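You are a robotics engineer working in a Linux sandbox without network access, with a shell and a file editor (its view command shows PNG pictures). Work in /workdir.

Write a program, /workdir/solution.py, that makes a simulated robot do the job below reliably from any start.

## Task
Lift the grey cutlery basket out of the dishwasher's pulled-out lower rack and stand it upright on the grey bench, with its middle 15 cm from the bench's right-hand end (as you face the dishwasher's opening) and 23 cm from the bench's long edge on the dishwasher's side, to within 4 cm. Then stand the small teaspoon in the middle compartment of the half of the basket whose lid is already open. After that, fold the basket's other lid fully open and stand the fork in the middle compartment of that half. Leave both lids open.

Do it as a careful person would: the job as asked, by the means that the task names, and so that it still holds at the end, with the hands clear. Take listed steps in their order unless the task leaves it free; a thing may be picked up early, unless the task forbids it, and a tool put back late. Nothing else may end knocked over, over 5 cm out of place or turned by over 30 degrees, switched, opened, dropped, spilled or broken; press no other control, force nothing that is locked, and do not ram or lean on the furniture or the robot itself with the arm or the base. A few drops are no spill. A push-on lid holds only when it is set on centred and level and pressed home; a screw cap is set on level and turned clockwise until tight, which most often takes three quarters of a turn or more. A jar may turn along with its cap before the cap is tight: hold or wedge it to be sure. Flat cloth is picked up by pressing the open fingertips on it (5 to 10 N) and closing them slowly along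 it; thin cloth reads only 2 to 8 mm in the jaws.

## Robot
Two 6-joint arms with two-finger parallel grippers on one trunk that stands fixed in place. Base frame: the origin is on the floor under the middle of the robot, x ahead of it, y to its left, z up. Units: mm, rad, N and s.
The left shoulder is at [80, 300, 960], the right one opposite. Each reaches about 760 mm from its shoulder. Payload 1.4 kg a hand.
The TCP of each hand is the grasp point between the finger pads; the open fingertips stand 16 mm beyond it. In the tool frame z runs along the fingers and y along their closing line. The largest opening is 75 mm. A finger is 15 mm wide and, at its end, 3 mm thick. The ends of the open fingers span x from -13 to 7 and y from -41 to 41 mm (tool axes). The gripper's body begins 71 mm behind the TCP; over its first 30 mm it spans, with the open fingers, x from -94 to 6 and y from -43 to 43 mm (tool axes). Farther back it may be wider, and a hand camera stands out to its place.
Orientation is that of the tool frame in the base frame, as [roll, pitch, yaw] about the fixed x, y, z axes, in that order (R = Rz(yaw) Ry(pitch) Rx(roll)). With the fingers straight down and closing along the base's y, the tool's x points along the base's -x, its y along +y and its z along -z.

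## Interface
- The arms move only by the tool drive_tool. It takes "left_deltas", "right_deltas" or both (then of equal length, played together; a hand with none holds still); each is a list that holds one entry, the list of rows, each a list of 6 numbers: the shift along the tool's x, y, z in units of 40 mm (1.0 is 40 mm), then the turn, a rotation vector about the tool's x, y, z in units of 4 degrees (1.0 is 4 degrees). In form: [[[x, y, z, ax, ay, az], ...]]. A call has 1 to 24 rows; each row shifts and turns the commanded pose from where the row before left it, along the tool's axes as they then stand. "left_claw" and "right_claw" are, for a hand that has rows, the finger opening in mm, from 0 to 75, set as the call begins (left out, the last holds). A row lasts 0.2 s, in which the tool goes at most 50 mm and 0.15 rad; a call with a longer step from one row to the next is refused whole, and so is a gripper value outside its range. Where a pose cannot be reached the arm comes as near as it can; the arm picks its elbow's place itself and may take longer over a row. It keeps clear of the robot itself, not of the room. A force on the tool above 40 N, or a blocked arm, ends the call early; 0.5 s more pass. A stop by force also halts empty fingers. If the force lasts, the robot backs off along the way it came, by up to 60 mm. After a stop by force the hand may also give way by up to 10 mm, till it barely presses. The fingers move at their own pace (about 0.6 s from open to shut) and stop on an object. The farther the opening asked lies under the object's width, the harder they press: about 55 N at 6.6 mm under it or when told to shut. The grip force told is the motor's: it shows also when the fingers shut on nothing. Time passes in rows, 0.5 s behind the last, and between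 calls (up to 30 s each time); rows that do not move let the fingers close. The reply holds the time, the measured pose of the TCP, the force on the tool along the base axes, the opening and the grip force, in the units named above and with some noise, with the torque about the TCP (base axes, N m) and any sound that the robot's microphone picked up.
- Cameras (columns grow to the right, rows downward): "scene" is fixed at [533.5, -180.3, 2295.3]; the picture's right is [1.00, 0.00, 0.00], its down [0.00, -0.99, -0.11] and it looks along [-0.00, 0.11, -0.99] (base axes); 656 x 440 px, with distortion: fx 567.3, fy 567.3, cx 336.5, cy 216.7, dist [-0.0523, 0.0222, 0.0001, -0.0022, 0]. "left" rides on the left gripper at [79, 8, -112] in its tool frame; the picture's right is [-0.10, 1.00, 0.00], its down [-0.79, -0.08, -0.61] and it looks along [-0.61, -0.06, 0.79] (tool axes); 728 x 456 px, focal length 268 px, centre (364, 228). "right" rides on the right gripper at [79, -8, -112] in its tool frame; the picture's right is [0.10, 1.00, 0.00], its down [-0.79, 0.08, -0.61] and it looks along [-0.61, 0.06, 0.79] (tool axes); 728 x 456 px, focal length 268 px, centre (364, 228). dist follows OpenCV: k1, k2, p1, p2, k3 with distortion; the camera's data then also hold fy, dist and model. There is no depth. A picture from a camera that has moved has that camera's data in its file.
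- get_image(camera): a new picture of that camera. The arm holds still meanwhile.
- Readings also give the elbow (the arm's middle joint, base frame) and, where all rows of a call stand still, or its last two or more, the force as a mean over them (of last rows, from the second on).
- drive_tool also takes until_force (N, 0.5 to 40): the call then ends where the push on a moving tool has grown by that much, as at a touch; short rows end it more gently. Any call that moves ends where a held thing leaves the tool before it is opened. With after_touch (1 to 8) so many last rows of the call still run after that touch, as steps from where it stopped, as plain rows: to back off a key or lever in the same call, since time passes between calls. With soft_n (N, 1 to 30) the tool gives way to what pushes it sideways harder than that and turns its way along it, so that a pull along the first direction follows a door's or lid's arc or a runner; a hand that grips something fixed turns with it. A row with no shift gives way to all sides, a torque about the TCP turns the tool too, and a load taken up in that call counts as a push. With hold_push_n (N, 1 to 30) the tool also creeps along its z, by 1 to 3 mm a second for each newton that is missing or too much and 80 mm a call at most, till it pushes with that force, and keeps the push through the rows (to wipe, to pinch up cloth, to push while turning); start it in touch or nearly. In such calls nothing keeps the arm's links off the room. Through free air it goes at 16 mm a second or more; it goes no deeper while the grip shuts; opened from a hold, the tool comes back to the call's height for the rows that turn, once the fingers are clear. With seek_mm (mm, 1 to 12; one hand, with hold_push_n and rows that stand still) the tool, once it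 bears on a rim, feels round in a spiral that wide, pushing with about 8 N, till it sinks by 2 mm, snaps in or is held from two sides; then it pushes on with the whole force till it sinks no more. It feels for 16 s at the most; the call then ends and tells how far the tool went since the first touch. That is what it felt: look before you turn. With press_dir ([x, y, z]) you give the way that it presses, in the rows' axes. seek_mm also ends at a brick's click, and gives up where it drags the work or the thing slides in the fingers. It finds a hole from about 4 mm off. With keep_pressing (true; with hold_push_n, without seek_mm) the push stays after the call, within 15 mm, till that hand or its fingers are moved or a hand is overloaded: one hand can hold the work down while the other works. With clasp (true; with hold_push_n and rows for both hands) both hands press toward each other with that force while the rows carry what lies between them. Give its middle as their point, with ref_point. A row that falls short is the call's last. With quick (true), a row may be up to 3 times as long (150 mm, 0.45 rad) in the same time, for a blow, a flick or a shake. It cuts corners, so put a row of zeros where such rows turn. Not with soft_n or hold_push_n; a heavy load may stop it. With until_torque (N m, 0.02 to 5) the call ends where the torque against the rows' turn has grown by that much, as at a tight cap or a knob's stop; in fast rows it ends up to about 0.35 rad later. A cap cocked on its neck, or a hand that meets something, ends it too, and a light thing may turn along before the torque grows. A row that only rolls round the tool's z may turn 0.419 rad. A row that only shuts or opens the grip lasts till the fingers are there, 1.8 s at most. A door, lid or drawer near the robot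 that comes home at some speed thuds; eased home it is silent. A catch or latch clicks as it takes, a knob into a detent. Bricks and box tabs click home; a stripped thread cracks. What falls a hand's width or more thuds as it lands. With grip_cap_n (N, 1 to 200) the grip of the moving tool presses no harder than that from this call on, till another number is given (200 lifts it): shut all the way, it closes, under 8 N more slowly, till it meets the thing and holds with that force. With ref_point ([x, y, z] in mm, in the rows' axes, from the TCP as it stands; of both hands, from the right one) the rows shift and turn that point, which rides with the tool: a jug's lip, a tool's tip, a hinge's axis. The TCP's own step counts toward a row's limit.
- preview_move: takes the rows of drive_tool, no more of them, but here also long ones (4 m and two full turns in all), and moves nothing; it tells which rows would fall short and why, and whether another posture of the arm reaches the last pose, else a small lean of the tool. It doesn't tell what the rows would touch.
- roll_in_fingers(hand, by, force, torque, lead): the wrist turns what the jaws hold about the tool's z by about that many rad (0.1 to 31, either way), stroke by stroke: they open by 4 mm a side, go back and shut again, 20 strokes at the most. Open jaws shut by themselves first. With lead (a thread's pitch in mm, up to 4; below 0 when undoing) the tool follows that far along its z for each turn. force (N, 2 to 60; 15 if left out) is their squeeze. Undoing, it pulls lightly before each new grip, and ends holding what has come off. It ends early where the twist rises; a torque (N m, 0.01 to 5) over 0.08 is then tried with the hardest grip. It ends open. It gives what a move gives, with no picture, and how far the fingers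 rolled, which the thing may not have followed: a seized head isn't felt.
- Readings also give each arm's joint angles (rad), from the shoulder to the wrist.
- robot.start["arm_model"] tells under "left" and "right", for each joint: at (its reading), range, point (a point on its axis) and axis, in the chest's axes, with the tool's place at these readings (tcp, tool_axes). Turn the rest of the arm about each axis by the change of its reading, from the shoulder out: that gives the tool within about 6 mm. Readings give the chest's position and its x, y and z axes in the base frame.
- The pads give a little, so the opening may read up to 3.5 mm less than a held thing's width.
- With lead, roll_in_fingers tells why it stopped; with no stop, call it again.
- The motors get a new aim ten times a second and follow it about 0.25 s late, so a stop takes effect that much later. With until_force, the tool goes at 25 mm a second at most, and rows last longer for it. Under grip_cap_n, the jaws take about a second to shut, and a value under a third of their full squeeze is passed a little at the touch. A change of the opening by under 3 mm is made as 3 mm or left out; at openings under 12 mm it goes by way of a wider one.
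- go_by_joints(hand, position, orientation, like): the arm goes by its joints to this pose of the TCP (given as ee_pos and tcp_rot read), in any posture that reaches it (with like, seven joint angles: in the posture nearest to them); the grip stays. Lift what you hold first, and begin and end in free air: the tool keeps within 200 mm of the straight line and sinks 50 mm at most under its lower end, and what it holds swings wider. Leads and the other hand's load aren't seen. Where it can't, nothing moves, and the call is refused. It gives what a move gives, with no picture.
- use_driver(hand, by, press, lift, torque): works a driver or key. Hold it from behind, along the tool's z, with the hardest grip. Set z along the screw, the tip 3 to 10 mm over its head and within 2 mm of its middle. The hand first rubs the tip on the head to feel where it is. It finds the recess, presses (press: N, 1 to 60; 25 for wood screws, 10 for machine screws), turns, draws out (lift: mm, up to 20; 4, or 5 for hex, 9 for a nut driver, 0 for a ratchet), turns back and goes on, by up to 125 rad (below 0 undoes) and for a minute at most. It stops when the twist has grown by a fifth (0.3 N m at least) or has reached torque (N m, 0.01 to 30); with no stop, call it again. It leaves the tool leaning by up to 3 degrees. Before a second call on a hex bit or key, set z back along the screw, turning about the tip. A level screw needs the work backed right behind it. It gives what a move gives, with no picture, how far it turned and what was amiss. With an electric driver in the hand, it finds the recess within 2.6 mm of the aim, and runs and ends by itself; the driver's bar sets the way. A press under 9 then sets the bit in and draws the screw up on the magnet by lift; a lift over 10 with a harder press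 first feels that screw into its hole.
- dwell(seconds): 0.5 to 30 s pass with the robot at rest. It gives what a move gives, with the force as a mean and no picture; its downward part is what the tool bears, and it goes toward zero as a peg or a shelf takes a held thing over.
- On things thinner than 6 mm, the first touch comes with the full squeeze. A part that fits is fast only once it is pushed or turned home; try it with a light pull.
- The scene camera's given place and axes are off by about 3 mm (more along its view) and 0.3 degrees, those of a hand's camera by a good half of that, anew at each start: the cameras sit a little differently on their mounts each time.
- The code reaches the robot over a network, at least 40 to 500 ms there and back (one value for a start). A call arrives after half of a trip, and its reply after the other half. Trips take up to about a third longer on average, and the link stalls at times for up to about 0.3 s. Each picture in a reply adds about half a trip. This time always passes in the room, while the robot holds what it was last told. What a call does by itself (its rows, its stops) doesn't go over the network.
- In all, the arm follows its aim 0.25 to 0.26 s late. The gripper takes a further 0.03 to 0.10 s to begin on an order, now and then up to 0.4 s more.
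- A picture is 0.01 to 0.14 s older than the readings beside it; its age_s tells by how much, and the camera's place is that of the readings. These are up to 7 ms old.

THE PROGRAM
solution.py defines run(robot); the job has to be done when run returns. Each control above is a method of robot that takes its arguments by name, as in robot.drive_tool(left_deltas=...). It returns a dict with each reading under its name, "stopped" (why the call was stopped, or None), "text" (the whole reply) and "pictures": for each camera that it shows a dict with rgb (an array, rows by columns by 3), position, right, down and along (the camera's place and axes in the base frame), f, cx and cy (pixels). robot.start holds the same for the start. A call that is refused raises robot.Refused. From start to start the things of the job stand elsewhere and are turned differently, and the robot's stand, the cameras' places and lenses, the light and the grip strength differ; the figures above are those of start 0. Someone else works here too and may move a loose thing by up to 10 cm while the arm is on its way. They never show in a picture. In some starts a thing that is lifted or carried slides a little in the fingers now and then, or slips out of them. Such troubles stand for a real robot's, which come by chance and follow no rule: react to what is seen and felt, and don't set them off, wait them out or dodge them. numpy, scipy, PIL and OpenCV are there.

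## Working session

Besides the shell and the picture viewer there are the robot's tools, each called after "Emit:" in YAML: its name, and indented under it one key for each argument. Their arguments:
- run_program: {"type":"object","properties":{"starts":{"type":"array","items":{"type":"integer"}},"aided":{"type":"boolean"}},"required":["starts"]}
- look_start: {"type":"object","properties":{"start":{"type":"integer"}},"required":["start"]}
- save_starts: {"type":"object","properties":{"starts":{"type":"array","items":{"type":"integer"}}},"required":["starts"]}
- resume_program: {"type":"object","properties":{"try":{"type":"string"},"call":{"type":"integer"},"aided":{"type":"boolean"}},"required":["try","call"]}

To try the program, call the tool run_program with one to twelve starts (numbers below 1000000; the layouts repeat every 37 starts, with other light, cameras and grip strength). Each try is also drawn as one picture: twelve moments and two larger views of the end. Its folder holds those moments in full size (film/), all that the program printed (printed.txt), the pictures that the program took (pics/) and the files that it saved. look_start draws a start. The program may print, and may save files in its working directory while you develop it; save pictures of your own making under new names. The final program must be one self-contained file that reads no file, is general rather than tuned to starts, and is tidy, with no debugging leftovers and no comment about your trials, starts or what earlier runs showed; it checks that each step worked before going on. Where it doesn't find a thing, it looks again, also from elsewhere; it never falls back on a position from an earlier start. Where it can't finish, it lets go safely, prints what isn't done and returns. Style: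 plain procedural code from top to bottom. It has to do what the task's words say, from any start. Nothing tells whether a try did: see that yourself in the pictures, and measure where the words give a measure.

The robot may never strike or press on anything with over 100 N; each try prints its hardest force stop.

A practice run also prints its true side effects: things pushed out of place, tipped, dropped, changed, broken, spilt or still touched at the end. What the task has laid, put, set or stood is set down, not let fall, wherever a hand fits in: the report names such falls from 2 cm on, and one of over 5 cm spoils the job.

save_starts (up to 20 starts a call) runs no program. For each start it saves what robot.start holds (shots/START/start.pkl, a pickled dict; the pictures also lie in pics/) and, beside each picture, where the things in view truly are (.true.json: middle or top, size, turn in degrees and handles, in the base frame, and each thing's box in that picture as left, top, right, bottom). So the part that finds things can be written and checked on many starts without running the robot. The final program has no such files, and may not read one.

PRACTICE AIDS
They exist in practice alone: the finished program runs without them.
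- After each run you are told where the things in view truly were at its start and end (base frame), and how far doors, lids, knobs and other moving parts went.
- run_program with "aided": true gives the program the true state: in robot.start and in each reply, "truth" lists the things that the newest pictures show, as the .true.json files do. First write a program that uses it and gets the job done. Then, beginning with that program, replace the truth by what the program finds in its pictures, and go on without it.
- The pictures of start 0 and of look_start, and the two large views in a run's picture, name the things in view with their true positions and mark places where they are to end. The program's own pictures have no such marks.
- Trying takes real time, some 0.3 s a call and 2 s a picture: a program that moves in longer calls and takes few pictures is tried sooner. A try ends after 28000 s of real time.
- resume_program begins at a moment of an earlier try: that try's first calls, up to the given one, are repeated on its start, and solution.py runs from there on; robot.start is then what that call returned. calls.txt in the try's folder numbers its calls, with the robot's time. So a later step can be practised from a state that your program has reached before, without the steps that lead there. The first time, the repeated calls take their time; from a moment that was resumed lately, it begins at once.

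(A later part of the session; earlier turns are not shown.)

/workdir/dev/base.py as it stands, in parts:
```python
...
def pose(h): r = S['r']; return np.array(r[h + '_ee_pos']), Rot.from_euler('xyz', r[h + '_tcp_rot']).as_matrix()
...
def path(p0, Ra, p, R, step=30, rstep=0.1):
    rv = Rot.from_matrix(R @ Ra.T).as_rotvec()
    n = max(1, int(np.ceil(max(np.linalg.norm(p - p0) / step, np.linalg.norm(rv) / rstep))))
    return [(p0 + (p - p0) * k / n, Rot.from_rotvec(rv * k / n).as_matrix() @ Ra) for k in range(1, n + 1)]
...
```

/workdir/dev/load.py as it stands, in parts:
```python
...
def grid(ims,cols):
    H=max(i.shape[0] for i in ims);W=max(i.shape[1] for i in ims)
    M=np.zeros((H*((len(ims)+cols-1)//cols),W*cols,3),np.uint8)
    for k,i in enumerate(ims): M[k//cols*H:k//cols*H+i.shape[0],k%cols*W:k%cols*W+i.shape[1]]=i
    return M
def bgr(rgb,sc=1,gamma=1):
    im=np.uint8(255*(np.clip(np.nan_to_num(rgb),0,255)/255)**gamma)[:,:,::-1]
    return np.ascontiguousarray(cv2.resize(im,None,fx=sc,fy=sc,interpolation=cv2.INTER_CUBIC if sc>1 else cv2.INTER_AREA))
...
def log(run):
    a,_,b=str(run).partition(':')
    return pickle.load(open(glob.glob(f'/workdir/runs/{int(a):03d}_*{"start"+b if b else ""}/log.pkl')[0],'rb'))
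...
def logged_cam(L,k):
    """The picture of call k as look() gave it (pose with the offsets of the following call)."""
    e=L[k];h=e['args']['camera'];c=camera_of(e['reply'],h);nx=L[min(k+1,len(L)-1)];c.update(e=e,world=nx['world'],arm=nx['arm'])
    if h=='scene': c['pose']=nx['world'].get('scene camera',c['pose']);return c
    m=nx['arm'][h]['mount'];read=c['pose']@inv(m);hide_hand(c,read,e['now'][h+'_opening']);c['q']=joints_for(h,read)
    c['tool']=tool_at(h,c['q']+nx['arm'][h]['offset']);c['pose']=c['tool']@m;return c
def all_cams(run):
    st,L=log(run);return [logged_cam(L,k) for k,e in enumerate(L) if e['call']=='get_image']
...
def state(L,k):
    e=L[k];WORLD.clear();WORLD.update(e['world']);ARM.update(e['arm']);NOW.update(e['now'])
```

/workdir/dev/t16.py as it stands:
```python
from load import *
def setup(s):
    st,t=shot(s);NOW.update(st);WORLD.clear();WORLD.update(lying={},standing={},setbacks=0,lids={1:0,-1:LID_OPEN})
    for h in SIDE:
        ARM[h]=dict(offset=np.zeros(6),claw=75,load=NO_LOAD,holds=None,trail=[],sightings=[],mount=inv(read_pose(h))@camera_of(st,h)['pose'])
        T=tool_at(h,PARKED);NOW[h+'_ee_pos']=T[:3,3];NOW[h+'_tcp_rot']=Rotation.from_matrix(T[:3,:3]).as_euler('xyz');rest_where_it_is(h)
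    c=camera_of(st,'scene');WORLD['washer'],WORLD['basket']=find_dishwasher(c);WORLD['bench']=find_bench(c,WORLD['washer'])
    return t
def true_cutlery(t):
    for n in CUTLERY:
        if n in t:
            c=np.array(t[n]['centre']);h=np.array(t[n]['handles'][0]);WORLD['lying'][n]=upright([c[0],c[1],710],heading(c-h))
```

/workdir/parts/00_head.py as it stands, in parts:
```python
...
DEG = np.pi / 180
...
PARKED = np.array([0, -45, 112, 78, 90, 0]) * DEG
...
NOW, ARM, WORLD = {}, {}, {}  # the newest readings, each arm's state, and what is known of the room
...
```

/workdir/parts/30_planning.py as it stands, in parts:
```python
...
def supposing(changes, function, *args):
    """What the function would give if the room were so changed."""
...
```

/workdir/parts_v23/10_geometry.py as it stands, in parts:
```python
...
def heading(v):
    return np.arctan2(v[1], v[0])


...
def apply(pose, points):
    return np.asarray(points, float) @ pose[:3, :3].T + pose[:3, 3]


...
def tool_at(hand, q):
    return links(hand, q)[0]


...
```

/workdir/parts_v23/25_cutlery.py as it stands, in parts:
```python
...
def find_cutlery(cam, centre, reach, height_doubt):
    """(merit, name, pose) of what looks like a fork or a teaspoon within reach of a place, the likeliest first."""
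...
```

Emit:
run_program:
  starts: [5,17,23]
  aided: true

```text
start 5: the program ran to its end; ended at 135 s after 71 calls; force stops 0; side effects: none; picture: runs/024_start5/film.png
truly, at the start (base frame, mm): cutlery basket middle [696.0, -286.0, 946.0], turned 165.0 degrees; loading bench top [1000.0, 35.0, 710.0], turned -180.0 degrees; teaspoon middle [509.0, 199.0, 717.0], turned 136.0 degrees; right basket lid middle [649.0, -274.0, 965.0], turned to -0.0 degrees (shut 0.0, open 86.0); fork middle [321.0, 310.0, 721.0], turned -20.0 degrees; steel dishwasher lower rack middle [710.0, -342.0, 880.0], slid to 525.0 (shut 0.0, open 525.0); left basket lid middle [710.0, -290.0, 1001.0], turned to 86.0 degrees (shut 0.0, open 86.0); steel dishwasher door middle [717.0, -316.0, 764.0], turned to 90.0 degrees (shut 0.0, open 90.0)
truly, at the end (base frame, mm): cutlery basket middle [336.0, -81.0, 819.0], turned -106.0 degrees; loading bench top [1000.0, 35.0, 710.0], turned -180.0 degrees; teaspoon middle [509.0, 199.0, 717.0], turned 136.0 degrees; right basket lid middle [323.0, -128.0, 838.0], turned to -0.0 degrees (shut 0.0, open 86.0); fork middle [321.0, 310.0, 721.0], turned -20.0 degrees; basket middle right well top [326.0, -119.0, 713.0], turned -106.0 degrees; left basket lid middle [340.0, -67.0, 874.0], turned to 85.9 degrees (shut 0.0, open 86.0)
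truly, parts that move: right basket lid turns from 0 (shut) to 86 (open) degrees: -0 at the start, -0 to -0 on the way, -0 at the end; steel dishwasher lower rack slides from 0 (shut) to 525 (open) mm: 525 at the start, 525 to 525 on the way, 525 at the end; left basket lid turns from 0 (shut) to 86 (open) degrees: 86 at the start, 85.8 to 86 on the way, 85.9 at the end; steel dishwasher door turns from 0 (shut) to 90 (open) degrees: 90 at the start, 90 to 90 on the way, 90 at the end; steel dishwasher tablet cover slides from 0 (shut) to 66 (open) mm: 66 at the start, 66 to 66 on the way, 66 at the end; steel dishwasher cover release key slides from 0 (shut) to 2 (open) mm: -0 at the start, -0 to -0 on the way, -0 at the end
find teaspoon [508.4 212.4 710. ] {'fork': array([319.4, 305.6]), 'teaspoon': array([506.6, 193.9])}
basket off by [ 365.6 -190.6  127.4]
stand [332.3 -73.8 710. ] -105.0 worth 24.18243408203125 24.18243408203125 6
TEST stand [324.  -17.7 710. ] -93.89482215659015
carry right [-57.   0.   0.] 1.0 3.0 [324.  -17.7 710. ] -93.89482215659015 23.45526123046875
room for fork 36.0 36.0 203.78052
room for teaspoon 29.008708953857422 29.008708953857422 139.06787
basket seen [  0.9 -13.1   0.4] [ 67.5 -61.1  24. ]
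lid 1 1.0 0.7311083
23 lifted r t 55.9 p [ 693.5 -291.1 1222.4] err [  3.6  -1.3 -28.7] [-0.5  4.9  0.4] F [-8.5, 0.2, -6.2] open 13.2
26 foot miss [ -6.1  -5.7 205.8] r t 69.0 p [ 324.7  -14.6 1129. ] err [ 0.4 -1.1 -9.6] [-1.3  1.7 -0.3] F [0.4, 0.1, 0.2] open 13.2
held miss [-1.5 11.9  0. ] -0.6776014334638168
28 foot miss [ -6.8  -4.2 191.5] r t 70.5 p [ 326.2  -25.4 1114.6] err [ 0.2 -0.1 -8.1] [-1.1  1.9 -0.6] F [-3.8, -1.2, -0.4] open 13.2
29 foot miss [ -6.4  -3.9 130.7] r t 72.3 p [ 326.7  -25.6 1053.8] err [ 0.8 -0.2 -7.5] [-1.   1.9 -0.5] F [0.4, 0.1, -1.2] open 13.2
held miss [-0.6  1.6  0. ] 0.3294621538262063
31 foot miss [-6.5 -4.2 75.8] r t 74.3 p [325.9 -27.8 998.9] err [-0.6 -0.8 -6.8] [-0.9  1.6 -0.2] F [-0.2, 0.1, -0.2] open 13.2
32 foot miss [-6.5 -4.4 29.9] r t 75.8 p [325.7 -28.  953.1] err [-0.8 -1.  -6.9] [-0.9  1.5 -0.2] F [0.3, 0.1, -0.7] open 13.2
41 touch r t 84.3 p [326.4 -28.4 929. ] err [-0.2 -1.4  5. ] [ 0.2 -0.8  0.5] F [-3.1, -0.5, 5.4] open 13.2
42 righted r t 85.6 p [325.8 -38.3 927.6] err [ 0.1 -0.1  7.6] [ 0.4 -1.   0.4] F [-1.0, 1.5, 3.6] open 13.4
44 let go r t 88.4 p [325.9 -38.3 928.1] err [ 0.1 -0.   0.5] [ 0.1 -0.   0. ] F [0.2, 1.2, -1.7] open 36.5
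basket off by [-6.6 64.7  0.1]
shift 3 3 27.395277334996045 right [  0. -35. 203.] [ 0.   0.2 -1. ] room 24.18243408203125
basket seen [ 7.9 -7.1  0.5] [ 98.8 -32.2  24. ]
54 at bar r t 111.2 p [290.8 -29.7 930.2] err [ 0.  -1.4  1.3] [0.  0.1 0.3] F [-0.2, 1.6, 1.7] open 50.4
55 holds r t 112.8 p [290.8 -29.5 929.7] err [ 0.  -1.2  0.8] [-0.1  0.1  0.2] F [-0.7, 0.3, 2.0] open 18.7
58 hop r t 116.6 p [290.3 -28.3 973.7] err [-0.5  0.1 -0.1] [-0.4  0.4  0.1] F [-0.1, -1.1, -5.9] open 18.7
59 carried r t 118.6 p [302.3 -68.  974.2] err [1.4 2.3 0.5] [ 0.1 -0.1 -0.2] F [2.9, 2.4, -2.1] open 18.7
66 touch r t 125.8 p [302.1 -69.4 929.9] err [ 1.3  0.9 10.1] [ 0.4 -0.4 -0.4] F [4.6, 4.8, 4.9] open 18.7
basket off by [ 3.2 17.2  0.1]
Done.

start 17: the program ran to its end; ended at 182 s after 88 calls; force stops 0; side effects: none; picture: runs/024_start17/film.png
truly, at the start (base frame, mm): cutlery basket middle [696.0, -236.0, 946.0], turned 165.0 degrees; loading bench top [1000.0, 85.0, 710.0], turned -180.0 degrees; teaspoon middle [413.0, 182.0, 717.0], turned -103.0 degrees; right basket lid middle [649.0, -224.0, 965.0], turned to -0.0 degrees (shut 0.0, open 86.0); fork middle [229.0, 208.0, 721.0], turned -56.0 degrees; basket middle right well top [659.0, -226.0, 840.0], turned 165.0 degrees; steel dishwasher lower rack middle [710.0, -292.0, 880.0], slid to 525.0 (shut 0.0, open 525.0); left basket lid middle [710.0, -240.0, 1001.0], turned to 86.0 degrees (shut 0.0, open 86.0); steel dishwasher door middle [717.0, -266.0, 764.0], turned to 90.0 degrees (shut 0.0, open 90.0)
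truly, at the end (base frame, mm): cutlery basket middle [324.0, -39.0, 819.0], turned -104.0 degrees; loading bench top [1000.0, 85.0, 710.0], turned -180.0 degrees; teaspoon middle [413.0, 182.0, 717.0], turned -103.0 degrees; basket middle left well top [334.0, -1.0, 713.0], turned -104.0 degrees; right basket lid middle [312.0, -86.0, 838.0], turned to -0.0 degrees (shut 0.0, open 86.0); fork middle [226.0, 210.0, 721.0], turned -52.0 degrees; left basket lid middle [328.0, -25.0, 874.0], turned to 85.9 degrees (shut 0.0, open 86.0)
truly, parts that move: right basket lid turns from 0 (shut) to 86 (open) degrees: -0 at the start, -0 to -0 on the way, -0 at the end; steel dishwasher lower rack slides from 0 (shut) to 525 (open) mm: 525 at the start, 525 to 525 on the way, 525 at the end; left basket lid turns from 0 (shut) to 86 (open) degrees: 86 at the start, 84.5 to 86 on the way, 85.9 at the end; steel dishwasher door turns from 0 (shut) to 90 (open) degrees: 90 at the start, 90 to 90 on the way, 90 at the end; steel dishwasher tablet cover slides from 0 (shut) to 66 (open) mm: 66 at the start, 66 to 66 on the way, 66 at the end; steel dishwasher cover release key slides from 0 (shut) to 2 (open) mm: -0 at the start, -0 to -0 on the way, -0 at the end
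[312.8 342.  710. ] {'teaspoon': array([414.2, 171.8])}
find fork [532.8 342.4 710. ] {}
find fork [ 313.7 -198.   710. ] {}
find fork [ 533.7 -197.6  710. ] {}
basket off by [ 365.9 -188.1  127.2]
stand [331.5 -34.  710. ] -104.70000000000002 worth 24.19363407089432 24.19363407089432 5
TEST stand [337.2  21.6 710. ] -120.1939266523962
carry right [-51.7 -24.1   0. ] 1.0 6.0 [337.2  21.6 710. ] -120.1939266523962 20.745601464712053
room for teaspoon 36.0 36.0 21.661072
basket seen [-7.1  4.7  4.6] [ 83.2 -59.6  24. ]
lid 1 1.75 0.7380472
38 lifted r t 107.0 p [ 691.6 -232.8 1221.9] err [  6.2  -0.5 -33.2] [-0.3  4.8 -0.3] F [-7.5, 0.6, -7.2] open 13.3
41 foot miss [ -4.7  -5.2 207. ] r t 117.9 p [ 351.1   35.5 1128.7] err [  3.4   1.5 -15.2] [-1.9  2.1 -0.7] F [1.8, 0.5, 0.3] open 13.3
held miss [ 8.5 -9.6  0. ] 0.025592046636166287
43 foot miss [ -5.   -7.1 190.7] r t 119.1 p [ 342.    44.1 1112.4] err [  2.8   0.6 -15.6] [-2.1  2.  -0.7] F [0.9, -0.4, 0.2] open 13.3
44 foot miss [ -6.8  -8.  132.1] r t 120.4 p [ 340.3   43.2 1053.8] err [  1.   -0.3 -14.6] [-2.1  2.  -0.7] F [-1.0, -1.2, 0.1] open 13.3
held miss [0.2 0.1 0. ] 0.24676999002434175
46 foot miss [-6.7 -8.6 78.3] r t 122.0 p [339.7  42.5 999.9] err [  0.6  -0.9 -12.5] [-2.1  1.9 -0.5] F [-0.4, 0.2, -0.2] open 13.3
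47 foot miss [-6.6 -9.2 30.9] r t 123.4 p [339.4  41.6 952.7] err [  0.3  -1.8 -12.6] [-2.   1.8 -0.5] F [-0.9, 0.2, -0.3] open 13.3
57 touch r t 131.2 p [338.   42.4 928.4] err [-1.2 -1.   3.1] [0.4 0.7 0.1] F [-2.3, -2.7, 4.5] open 13.3
58 righted r t 133.0 p [331.2  25.2 927.4] err [3.5 1.4 9.5] [ 1.6 -1.4 -0.1] F [2.1, 1.7, -0.1] open 13.3
60 let go r t 135.4 p [331.7  24.5 926.9] err [ 0.5 -0.7 -0.5] [ 0.1  0.1 -0.2] F [-0.2, 0.8, 1.8] open 36.4
basket off by [ 7.4 67.   0. ]
shift 4 4 25.610307681628893 left [  0. -35. 203.] [ 0.   0.2 -1. ] room 24.19363407089429
basket seen [ 1.3 -4.5  4.1] [92.2 -5.9 24. ]
70 at bar l t 159.4 p [306.9  33.8 932.1] err [-0.2 -0.5 -0.3] [ 0.2  0.2 -0.4] F [-0.5, -0.5, 1.3] open 49.9
71 holds l t 160.8 p [307.5  34.9 930.5] err [ 0.4  0.6 -2. ] [ 0.3  0.1 -0.3] F [-1.6, 1.8, 0.3] open 18.8
74 hop l t 164.2 p [308.1  35.2 977.9] err [1.  0.9 0.4] [ 0.  -0.1  0.2] F [-2.2, 0.6, -6.0] open 18.8
75 carried l t 166.3 p [291.5 -27.7 981.9] err [-1.9  0.4  4.6] [-0.5 -0.1  0.1] F [-3.5, 6.7, -5.5] open 18.8
83 touch l t 173.2 p [293.9 -28.3 931.2] err [ 0.6 -0.2  7.8] [-0.4  0.1 -0.2] F [2.3, -3.2, 4.9] open 18.8
basket off by [-8.   9.1  0. ]
Done.

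start 23: the program ran to its end; ended at 214 s after 114 calls; force stops 0; side effects: none; picture: runs/024_start23/film.png
truly, at the start (base frame, mm): cutlery basket middle [361.0, -695.0, 946.0], turned 120.0 degrees; loading bench top [803.0, -682.0, 710.0], turned 135.0 degrees; teaspoon middle [547.0, -156.0, 717.0], turned -123.0 degrees; right basket lid middle [336.0, -653.0, 965.0], turned to -0.0 degrees (shut 0.0, open 86.0); fork middle [419.0, 12.0, 721.0], turned 76.0 degrees; left basket lid middle [368.0, -707.0, 1001.0], turned to 86.0 degrees (shut 0.0, open 86.0); steel dishwasher lower rack middle [331.0, -744.0, 880.0], slid to 525.0 (shut 0.0, open 525.0); steel dishwasher door middle [354.0, -731.0, 764.0], turned to 90.0 degrees (shut 0.0, open 90.0); steel dishwasher tablet cover middle [552.0, -584.0, 814.0], slid to 66.0 (shut 0.0, open 66.0)
truly, at the end (base frame, mm): cutlery basket middle [261.0, -284.0, 819.0], turned 10.0 degrees; loading bench top [803.0, -682.0, 710.0], turned 135.0 degrees; teaspoon middle [547.0, -156.0, 717.0], turned -123.0 degrees; right basket lid middle [309.0, -275.0, 838.0], turned to -0.0 degrees (shut 0.0, open 86.0); fork middle [419.0, 12.0, 721.0], turned 76.0 degrees; basket middle right well top [299.0, -277.0, 713.0], turned 10.0 degrees; left basket lid middle [246.0, -287.0, 874.0], turned to 86.0 degrees (shut 0.0, open 86.0)
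truly, parts that move: right basket lid turns from 0 (shut) to 86 (open) degrees: -0 at the start, -0 to -0 on the way, -0 at the end; left basket lid turns from 0 (shut) to 86 (open) degrees: 86 at the start, 85.8 to 86 on the way, 86 at the end; steel dishwasher lower rack slides from 0 (shut) to 525 (open) mm: 525 at the start, 525 to 525 on the way, 525 at the end; steel dishwasher door turns from 0 (shut) to 90 (open) degrees: 90 at the start, 90 to 90 on the way, 90 at the end; steel dishwasher tablet cover slides from 0 (shut) to 66 (open) mm: 66 at the start, 66 to 66 on the way, 66 at the end; steel dishwasher cover release key slides from 0 (shut) to 2 (open) mm: -0 at the start, -0 to -0 on the way, -0 at the end
11497 right [  0. -35. 203.] [-0.  -0.3 -0.9] room -0.78125
basket seen [-4.9  8.8  4. ] [ 78.9 -39.4  23. ]
80 at bar r t 175.6 p [ 371.2 -179.5  931.4] err [-1.   1.5  0.4] [-0.1 -0.2 -0.1] F [1.4, 0.5, 3.0] open 49.9
81 holds r t 177.3 p [ 371.2 -179.8  930.2] err [-1.   1.2 -0.8] [-0.2 -0.2 -0.2] F [-1.4, -1.0, 1.2] open 18.7
83 hop r t 180.2 p [ 371.8 -180.6  974.5] err [-0.4  0.4 -1.5] [0.1 0.2 0.1] F [-0.8, 0.7, -5.6] open 18.7
84 carried r t 183.3 p [ 376.3 -191.9  977.2] err [0.1 0.1 1.2] [0.1 0.2 0.3] F [-1.4, -1.2, -3.5] open 18.7
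85 carried r t 186.4 p [ 359.5 -217.   978.8] err [1.4 0.7 2.8] [ 0.1 -0.1  0.2] F [4.4, 3.0, -0.7] open 18.7
87 carried r t 190.4 p [ 313.9 -261.2  977. ] err [0.4 0.7 1. ] [-0.2 -0.  -0.1] F [3.1, 2.6, -2.0] open 18.7
88 carried r t 193.2 p [ 261.5 -303.2  976.3] err [-1.3  3.1  0.2] [1.  0.4 0.5] F [3.6, 2.5, -0.6] open 18.7
95 touch r t 200.1 p [ 266.3 -317.   944.2] err [  3.4 -10.7   6.1] [-3.1 -1.6  0. ] F [-1.2, 0.4, 3.2] open 18.7
Setback: the basket is not to be seen standing anywhere
   at call 102 t 208.5 ['place_basket', 'find_basket']
Setback: the basket is not to be seen standing anywhere
   at call 105 t 208.5 ['place_basket', 'find_basket']
Setback: the basket is not to be seen standing anywhere
   at call 108 t 208.5 ['place_basket', 'find_basket']
Setback: the basket is not to be seen standing anywhere
   at call 111 t 208.5 ['place_basket', 'find_basket']
Setback: the basket is not to be seen standing anywhere
   at call 114 t 208.5 ['place_basket', 'find_basket']
Traceback (most recent call last):
  File "solution.py", line 1730, in run
    try: _run(_Spy(robot))
         ~~~~^^^^^^^^^^^^^
  File "solution.py", line 1682, in run
    while steps and attempt(*steps[0][1:]):
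                    ~~~~~~~^^^^^^^^^^^^^^^
  File "solution.py", line 1663, in attempt
    _note(trouble)  #D
    ~~~~~^^^^^^^^^
  File "solution.py", line 1727, in _note
    if not isinstance(trouble, (Setback, WORLD['robot'].Refused)) or _SEEN.count(_SEEN[-1]) >= 5: raise trouble
                                                                                                  ^^^^^^^^^^^^^
  File "solution.py", line 1659, in attempt
    step(*args)
    ~~~~^^^^^^^
  File "solution.py", line 1294, in place_basket
    find_basket()
    ~~~~~~~~~~~^^
  File "solution.py", line 1014, in find_basket
    raise Setback('the basket is not to be seen standing anywhere')
<run_path>.Setback: the basket is not to be seen standing anywhere
```

```bash
cd /workdir; head -20 runs/024_start17/printed.txt | cut -c1-200; head -12 runs/024_start23/printed.txt | cut -c1-200; ls runs/024_start17/pics | head -60; python3 - <<'E'
import sys;sys.path.insert(0,'dev')
from load import *
C=all_cams('24:17');print([(c['e']['n'],c['name']) for c in C])
D=[c for c in all_cams('24:23') if c['name']=='scene']
ims=[bgr(c['rgb']) for c in [C[0],C[3],C[4],C[5],C[6],D[-1]]]
cv2.imwrite('view/a.png',grid(ims,2))
print(tool_at('right',PARKED))
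E
```

```text
find teaspoon [412.5 181.5 710. ] {'teaspoon': array([417.8, 173.7])}
find fork [412.5 181.4 710. ] {'teaspoon': array([422.5, 184. ])}
find fork [313.1 172.  710. ] {'teaspoon': array([418.5, 185. ])}
find fork [533.1 172.4 710. ] {'teaspoon': array([424.4, 184.9])}
find fork [312.8 342.  710. ] {'teaspoon': array([414.2, 171.8])}
find fork [532.8 342.4 710. ] {}
find fork [ 313.7 -198.   710. ] {}
find fork [ 533.7 -197.6  710. ] {}
basket off by [ 365.9 -188.1  127.2]
stand [331.5 -34.  710. ] -104.70000000000002 worth 24.19363407089432 24.19363407089432 5
TEST stand [337.2  21.6 710. ] -120.1939266523962
carry right [-51.7 -24.1   0. ] 1.0 6.0 [337.2  21.6 710. ] -120.1939266523962 20.745601464712053
room for teaspoon 36.0 36.0 21.661072
basket seen [-7.1  4.7  4.6] [ 83.2 -59.6  24. ]
lid 1 1.75 0.7380472
38 lifted r t 107.0 p [ 691.6 -232.8 1221.9] err [  6.2  -0.5 -33.2] [-0.3  4.8 -0.3] F [-7.5, 0.6, -7.2] open 13.3
41 foot miss [ -4.7  -5.2 207. ] r t 117.9 p [ 351.1   35.5 1128.7] err [  3.4   1.5 -15.2] [-1.9  2.1 -0.7] F [1.8, 0.5, 0.3] open 13.3
held miss [ 8.5 -9.6  0. ] 0.025592046636166287
43 foot miss [ -5.   -7.1 190.7] r t 119.1 p [ 342.    44.1 1112.4] err [  2.8   0.6 -15.6] [-2.1  2.  -0.7] F [0.9, -0.4, 0.2] open 13.3
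44 foot miss [ -6.8  -8.  132.1] r t 120.4 p [ 340.3   43.2 1053.8] err [  1.   -0.3 -14.6] [-2.1  2.  -0.7] F [-1.0, -1.2, 0.1] open 13.3
find teaspoon [ 543.6 -160.4  710. ] {'teaspoon': array([ 546.6, -146. ])}
find fork [ 545. -158.  710.] {'teaspoon': array([ 546. , -148.9])}
find fork [419.1   3.1 710. ] {'fork': array([420.1,   5.4])}
basket off by [ 126.8 -383.5  127.2]
stand [ 263.  -288.8  710. ] 10.200000000000003 worth -1.4425805705718602 -1.4425805705718602 5
carry right [-43.7 -36.6   0. ] -1.0 8.0 [ 353.2 -233.1  710. ] 115.0 11.633052824135108
room for teaspoon 36.0 36.0 37.502747
room for fork 36.0 36.0 30.90593
basket seen [-4.1  3.5  3.3] [ 50.4 -88.3  24. ]
lid 1 2.5 0.728822
30 lifted r t 89.0 p [ 353.7 -691.7 1227.5] err [  4.6  -3.3 -26.2] [ 4.   2.1 -0.2] F [-2.1, 5.3, -6.2] open 13.0
33 foot miss [ -6.6   0.1 207.1] r t 100.9 p [ 358.  -254.3 1129.1] err [-1.4  2.8 -9.6] [-0.7  1.3  0.6] F [-1.1, 0.7, 0.5] open 12.7
000_left.json
000_left.png
000_right.json
000_right.png
000_scene.json
000_scene.png
004_scene.json
004_scene.png
005_left.json
005_left.png
006_right.json
006_right.png
007_scene.json
007_scene.png
010_left.json
010_left.png
013_scene.json
013_scene.png
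016_left.json
016_left.png
019_left.json
019_left.png
021_left.json
021_left.png
026_left.json
026_left.png
029_left.json
029_left.png
033_right.json
033_right.png
036_right.json
036_right.png
039_scene.json
039_scene.png
042_right.json
042_right.png
058_scene.json
058_scene.png
061_scene.json
061_scene.png
083_scene.json
083_scene.png
085_left.json
085_left.png
110_scene.json
110_scene.png
[(3, 'scene'), (4, 'left'), (5, 'right'), (6, 'scene'), (8, 'left'), (10, 'scene'), (12, 'left'), (14, 'left'), (16, 'left'), (19, 'left'), (21, 'left'), (24, 'right'), (26, 'right'), (28, 'scene'), (30, 'right'), (42, 'scene'), (45, 'scene'), (64, 'scene'), (66, 'left'), (88, 'scene')]
[[  -0.8    0.     0.6  197.2]
 [   0.     1.     0.  -300. ]
 [  -0.6    0.    -0.8 1075.6]
 [   0.     0.     0.     1. ]]
```

View /workdir/view/a.png

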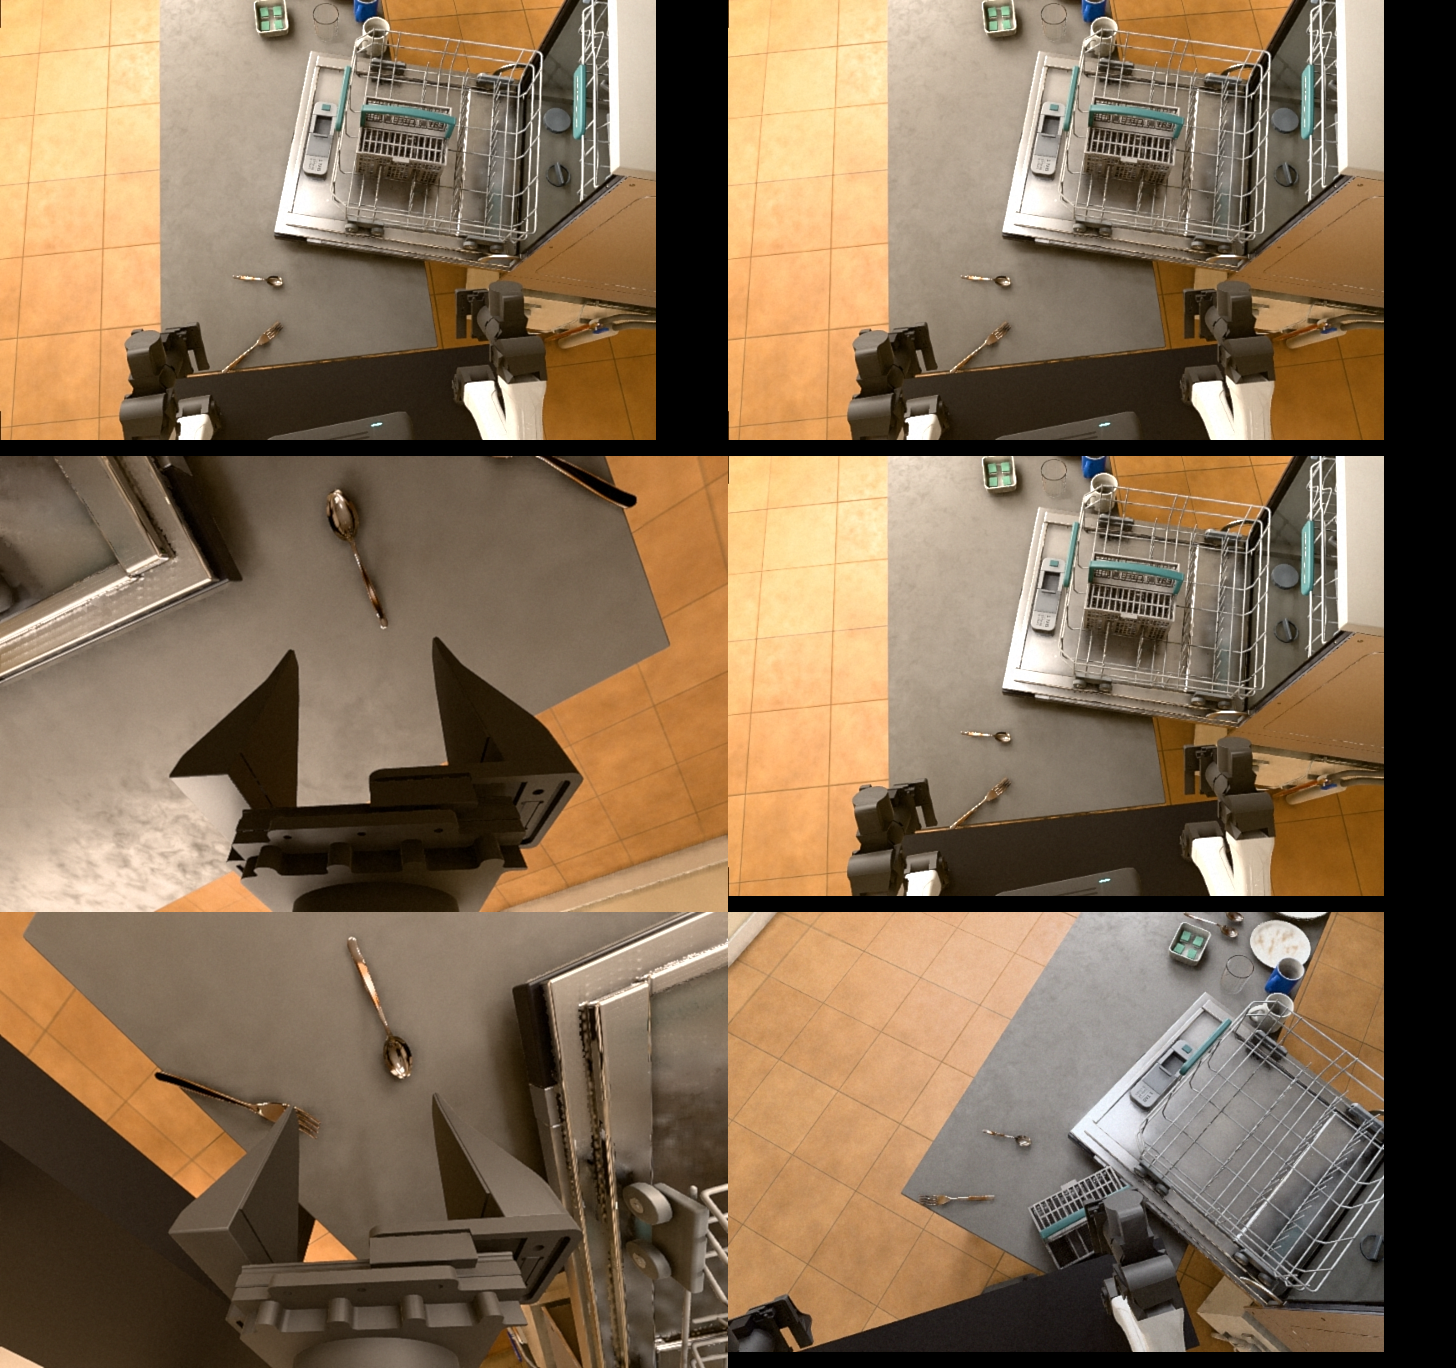

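```bash
cd /workdir; export OMP_NUM_THREADS=1 OPENBLAS_NUM_THREADS=1; cat /tmp/t94.txt | cut -c1-300 | grep -E "early|Error|Setb"; wc -l /tmp/t94.txt; python3 - <<'E'
import sys;sys.path.insert(0,'dev')
from load import *
st,L=log('24:17')
for k in (5,9,11,13,15,18):
    if L[k]['call']!='get_image': print(k,L[k]['call']);continue
    c=logged_cam(L,k);state(L,k+1)
    f=find_cutlery(c,np.array([330,0]),520,.1) if c['name']=='scene' else find_cutlery(c,np.array([300,180]),200,6)
    print(k,c['name'],[(round(m,2),n,p[:2,3].round(),round(heading(p[:,0])/DEG)) for m,n,p in f])
E
cat > dev/t95.py <<'E'
from t16 import *
for s in range(37):
    t=setup(s);true_cutlery(t);T=dict(WORLD['lying']);WORLD['lying']={}
    print(s,[(n[:4],apply(inv(WORLD['bench']),p[:3,3])[:2].round().tolist(),p[:2,3].round().tolist(),round(supposing({'lying':{}},room_to_stand,n,p[None])[0])) for n,p in T.items()])
E
python3 dev/t95.py
```

```text
8 carry right [-56.8  -5.    0. ] 1.0 6.0 [331.3 -27.8 710. ] -105.1 22. | room for teaspoon 10.9814453125 10.9814453125 163.98618 | room for fork 36.0 1.2324395179748535 34.854763 | early relay fork 36.0 left [364.1 208.1 710. ] 59.800000000000004 [-0.
16 carry right [-57.   0.   0.] 1.0 3.0 [385. -84. 710.] -105.29999999999 | room for teaspoon 36.0 36.0 223.53052 | room for fork 36.0 11.771644592285156 26.251923 | early relay fork 36.0 left [478.3 147.5 710. ] -150.3 [-0.4  0.  -0.9]
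17 carry right [-57.   0.   0.] 1.0 6.0 [333.6 -32.3 710. ] -104.70000000 | room for teaspoon 36.0 36.0 77.028534 | room for fork 25.715744018554688 6.5 52.324753 | early relay fork 25.715744018554688 left [305.  263.7 710. ] 60.099999
25 carry right [-56.8  -5.    0. ] 1.0 6.0 [332.2 -25.4 710. ] -105.19999 | room for teaspoon 36.0 36.0 180.82452 | room for fork 36.0 9.5 47.103725 | early relay fork 36.0 left [365.1 210.4 710. ] 89.80000000000001 [-0.4
35 /tmp/t94.txt
5 scene [(np.float64(0.39), 'teaspoon', array([412., 182.]), -102), (np.float64(0.24), 'fork', array([229., 209.]), -58), (np.float64(0.03), 'fork', array([ 422., -177.]), 78), (np.float64(-0.07), 'fork', array([471.,  10.]), 75)]
9 scene [(np.float64(0.39), 'teaspoon', array([413., 181.]), -101), (np.float64(0.04), 'fork', array([ 422., -178.]), 78), (np.float64(0.0), 'fork', array([468.,   3.]), -105)]
11 left [(np.float64(0.44), 'teaspoon', array([422., 184.]), -103), (np.float64(0.31), 'fork', array([238., 212.]), -56), (np.float64(0.04), 'fork', array([391.,  84.]), 70)]
13 left [(np.float64(0.36), 'teaspoon', array([418., 185.]), -102), (np.float64(0.14), 'teaspoon', array([250., 186.]), -55), (np.float64(0.06), 'teaspoon', array([448.,  97.]), 140), (np.float64(0.04), 'teaspoon', array([361., 166.]), -37)]
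15 left [(np.float64(0.35), 'teaspoon', array([424., 185.]), -102), (np.float64(0.16), 'fork', array([237., 213.]), -56), (np.float64(0.03), 'teaspoon', array([307., 170.]), 162)]
18 left [(np.float64(0.45), 'teaspoon', array([414., 172.]), -100), (np.float64(0.06), 'teaspoon', array([389.,  84.]), 71), (np.float64(0.05), 'fork', array([458., 186.]), -137)]
0 [('teas', [244.0, 527.0], [428.0, 250.0], 80), ('fork', [39.0, 503.0], [223.0, 226.0], -4)]
1 [('teas', [375.0, 477.0], [551.0, 193.0], 38), ('fork', [87.0, 582.0], [263.0, 297.0], 2)]
2 [('teas', [294.0, 441.0], [483.0, 158.0], 23), ('fork', [113.0, 527.0], [302.0, 244.0], 26)]
3 [('teas', [198.0, 602.0], [379.0, 312.0], 67), ('fork', [70.0, 631.0], [251.0, 341.0], 12)]
4 [('teas', [396.0, 505.0], [581.0, 223.0], 53), ('fork', [73.0, 595.0], [258.0, 313.0], -23)]
5 [('teas', [330.0, 516.0], [509.0, 199.0], 74), ('fork', [142.0, 626.0], [321.0, 310.0], 50)]
6 [('teas', [232.0, 526.0], [407.0, 204.0], 102), ('fork', [68.0, 479.0], [243.0, 157.0], 55)]
7 [('teas', [224.0, 578.0], [405.0, 310.0], 117), ('fork', [70.0, 446.0], [251.0, 178.0], -1)]
8 [('teas', [375.0, 473.0], [559.0, 200.0], 50), ('fork', [150.0, 396.0], [334.0, 124.0], 53)]
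9 [('teas', [283.0, 641.0], [460.0, 351.0], 20), ('fork', [64.0, 646.0], [241.0, 358.0], -13)]
10 [('teas', [342.0, 489.0], [532.0, 216.0], 56), ('fork', [73.0, 569.0], [263.0, 296.0], 39)]
11 [('teas', [288.0, 513.0], [474.0, 171.0], 74), ('fork', [131.0, 580.0], [317.0, 237.0], 36)]
12 [('teas', [161.0, 447.0], [393.0, 112.0], 140), ('fork', [100.0, 616.0], [332.0, 281.0], 9)]
13 [('teas', [409.0, 481.0], [599.0, 150.0], 26), ('fork', [99.0, 461.0], [289.0, 130.0], 2)]
14 [('teas', [331.0, 454.0], [522.0, 174.0], 11), ('fork', [70.0, 530.0], [261.0, 250.0], -16)]
15 [('teas', [364.0, 513.0], [540.0, 179.0], 93), ('fork', [110.0, 630.0], [286.0, 297.0], 30)]
16 [('teas', [224.0, 613.0], [463.0, 281.0], 54), ('fork', [167.0, 407.0], [405.0, 75.0], 66)]
17 [('teas', [228.0, 458.0], [413.0, 182.0], 99), ('fork', [44.0, 484.0], [229.0, 208.0], -12)]
18 [('teas', [349.0, 543.0], [531.0, 215.0], 108), ('fork', [149.0, 604.0], [332.0, 277.0], 51)]
19 [('teas', [129.0, 410.0], [319.0, 130.0], 60), ('fork', [169.0, 565.0], [360.0, 285.0], 71)]
20 [('teas', [382.0, 559.0], [566.0, 270.0], 106), ('fork', [78.0, 631.0], [263.0, 344.0], 1)]
21 [('teas', [296.0, 515.0], [476.0, 231.0], 71), ('fork', [129.0, 475.0], [309.0, 191.0], 109)]
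22 [('teas', [206.0, 627.0], [562.0, -62.0], 52), ('fork', [86.0, 479.0], [373.0, -83.0], -11)]
23 [('teas', [269.0, 560.0], [547.0, -156.0], 93), ('fork', [60.0, 587.0], [419.0, 12.0], -1)]
24 [('teas', [93.0, 447.0], [278.0, 169.0], 79), ('fork', [148.0, 633.0], [333.0, 355.0], 25)]
25 [('teas', [335.0, 506.0], [520.0, 236.0], 50), ('fork', [87.0, 410.0], [272.0, 141.0], -9)]
26 [('teas', [232.0, 543.0], [429.0, 256.0], 94), ('fork', [87.0, 573.0], [284.0, 285.0], 22)]
27 [('teas', [351.0, 478.0], [587.0, 198.0], 32), ('fork', [130.0, 490.0], [366.0, 210.0], 33)]
28 [('teas', [245.0, 582.0], [430.0, 254.0], 79), ('fork', [96.0, 576.0], [281.0, 247.0], 24)]
29 [('teas', [114.0, 425.0], [296.0, 141.0], 55), ('fork', [172.0, 608.0], [354.0, 324.0], 74)]
30 [('teas', [332.0, 428.0], [515.0, 154.0], 23), ('fork', [187.0, 577.0], [371.0, 304.0], 94)]
31 [('teas', [348.0, 558.0], [529.0, 275.0], 116), ('fork', [82.0, 579.0], [263.0, 296.0], -12)]
32 [('teas', [291.0, 439.0], [470.0, 103.0], 6), ('fork', [257.0, 602.0], [436.0, 266.0], 61)]
33 [('teas', [187.0, 604.0], [379.0, 327.0], 56), ('fork', [58.0, 591.0], [250.0, 313.0], 42)]
34 [('teas', [152.0, 445.0], [333.0, 172.0], 83), ('fork', [167.0, 554.0], [348.0, 281.0], 79)]
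35 [('teas', [308.0, 506.0], [483.0, 217.0], 53), ('fork', [67.0, 530.0], [242.0, 243.0], 56)]
36 [('teas', [253.0, 456.0], [441.0, 156.0], 68), ('fork', [77.0, 533.0], [265.0, 232.0], -10)]
```

```bash
cd /workdir; export OMP_NUM_THREADS=1 OPENBLAS_NUM_THREADS=1; cat > dev/t96.py <<'E'
from load import *
G=find_cutlery.__globals__;_f=fit_outline
def spy(cam,pts,nr,pose,spread):
    p,s=_f(cam,pts,nr,pose,spread);print('   try',len(pts),pose[:2,3],round(heading(pose[:,0])/DEG),'->',p[:2,3],round(heading(p[:,0])/DEG),round(s,2));return p,s
G['fit_outline']=spy
st,L=log('24:17')
for k,c0 in ((5,None),(9,None),(11,[412.5,181.4]),(15,[313,342])):
    c=logged_cam(L,k);state(L,k+1);print(k,list(WORLD['lying']))
    f=find_cutlery(c,np.array([330,0]),520,.1) if c['name']=='scene' else find_cutlery(c,np.array(c0),200,6)
E
python3 dev/t96.py; ls dev
```

```text
5 []
   try 124 [ 416. -206.] 76 -> [ 417.1 -208. ] 76 -0.07
   try 124 [480.  42.] -108 -> [483.2  64.7] -110 -0.09
   try 124 [410. 180.] -100 -> [412.5 181.5] -102 0.39
   try 124 [ 412. -212.] -112 -> [ 406.8 -223.2] -112 -0.07
   try 175 [ 422. -178.] 76 -> [ 422.  -176.8] 78 0.03
   try 175 [ 422. -180.] -104 -> [ 422.8 -179.2] -104 -0.01
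   try 175 [472.   8.] 72 -> [471.1  10. ] 75 -0.06
   try 175 [226. 208.] -56 -> [229.3 209.2] -58 0.21
9 ['teaspoon']
   try 124 [ 416. -206.] 76 -> [ 416.8 -206.2] 78 -0.05
   try 124 [480.  42.] -108 -> [486.4  66.8] -107 -0.08
   try 124 [412. 182.] -100 -> [412.5 181.4] -101 0.39
   try 124 [ 412. -214.] -112 -> [ 409.4 -229. ] -110 -0.03
   try 175 [ 422. -180.] 76 -> [ 421.7 -177.5] 78 0.03
   try 175 [ 422. -180.] -104 -> [ 425.4 -177.9] -100 0.03
   try 175 [472.  16.] -108 -> [468.    3.4] -105 0.0
   try 175 [472.   8.] 72 -> [471.2   4.9] 73 -0.05
11 ['teaspoon']
   try 124 [420.5 183.4] -104 -> [422.5 184.2] -103 0.45
   try 124 [478.5  27.4] 76 -> [474.7  26.6] 75 -0.05
   try 124 [482.5  41.4] -112 -> [477.9  35.7] -110 -0.09
   try 124 [228.5 225.4] 128 -> [231.7 222.5] 126 0.15
   try 175 [422.5 191.4] -104 -> [422.5 187.8] -103 0.15
   try 175 [486.5  55.4] -108 -> [487.1  63.3] -109 -0.02
   try 175 [480.5  39.4] 76 -> [484.2  56.4] 77 -0.03
   try 175 [242.5 207.4] 128 -> [239.1 212.9] 128 0.12
15 ['teaspoon']
   try 124 [423. 180.] -100 -> [424.3 184.9] -102 0.35
   try 124 [301. 166.] 160 -> [305.6 164.3] 156 0.03
   try 124 [425. 182.] 80 -> [424.3 183.5] 77 0.19
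   try 124 [227. 226.] 124 -> [226.3 229.6] 119 0.15
   try 175 [425. 188.] -104 -> [424.2 192.1] -104 0.12
   try 175 [231. 228.] -56 -> [238.  216.3] -57 0.12
   try 175 [237. 214.] 124 -> [230.7 226.6] 129 0.12
   try 175 [423. 176.] 80 -> [424.3 182.5] 82 0.06
a1.py
a2.py
a3.py
a4.py
base.py
baskets.pkl
c008.pkl
cams007.pkl
cut.pkl
e1.py
e2.py
e3.py
e4.py
e5.py
ed.py
fake.py
fit007.pkl
hfit.py
kin0.py
load.py
log_tail.py
mk.sh
mont.py
new_standing.py
parts_013
parts_015
parts_016
parts_019
r008.pkl
t1.py
t10.py
t11.py
t12.py
t13.py
t14.py
t15.py
t16.py
t17.py
t18.py
t19.py
t2.py
t20.py
t21.py
t22.py
t23.py
t24.py
t25.py
t26.py
t27.py
t28.py
t29.py
t3.py
t30.py
t31.py
t32.py
t33.py
t34.py
t35.py
t36.py
t37.py
t38.py
t39.py
t4.py
t40.py
t41.py
t42.py
t43.py
t44.py
t45.py
t46.py
t5.py
t50.py
t51.py
t52.py
t53.py
t54.py
t6.py
t60.py
t61.py
t62.py
t63.py
t64.py
t65.py
t66.py
t67.py
t7.py
t70.py
t71.py
t72.py
t73.py
t74.py
t75.py
t76.py
t77.py
t78.py
t79.py
t8.py
t80.py
t81.py
t82.py
t83.py
t84.py
t85.py
t86.py
t87.py
t88.py
t9.py
t90.py
t91.py
t92.py
t93.py
t94.py
t95.py
t96.py
tab.py
track_cases.pkl
v1.py
v2.py
v3.py
v4.py
v5.py
v6.py
v7.py
v8.py
viz.py
vp.py
x_slide.py
```

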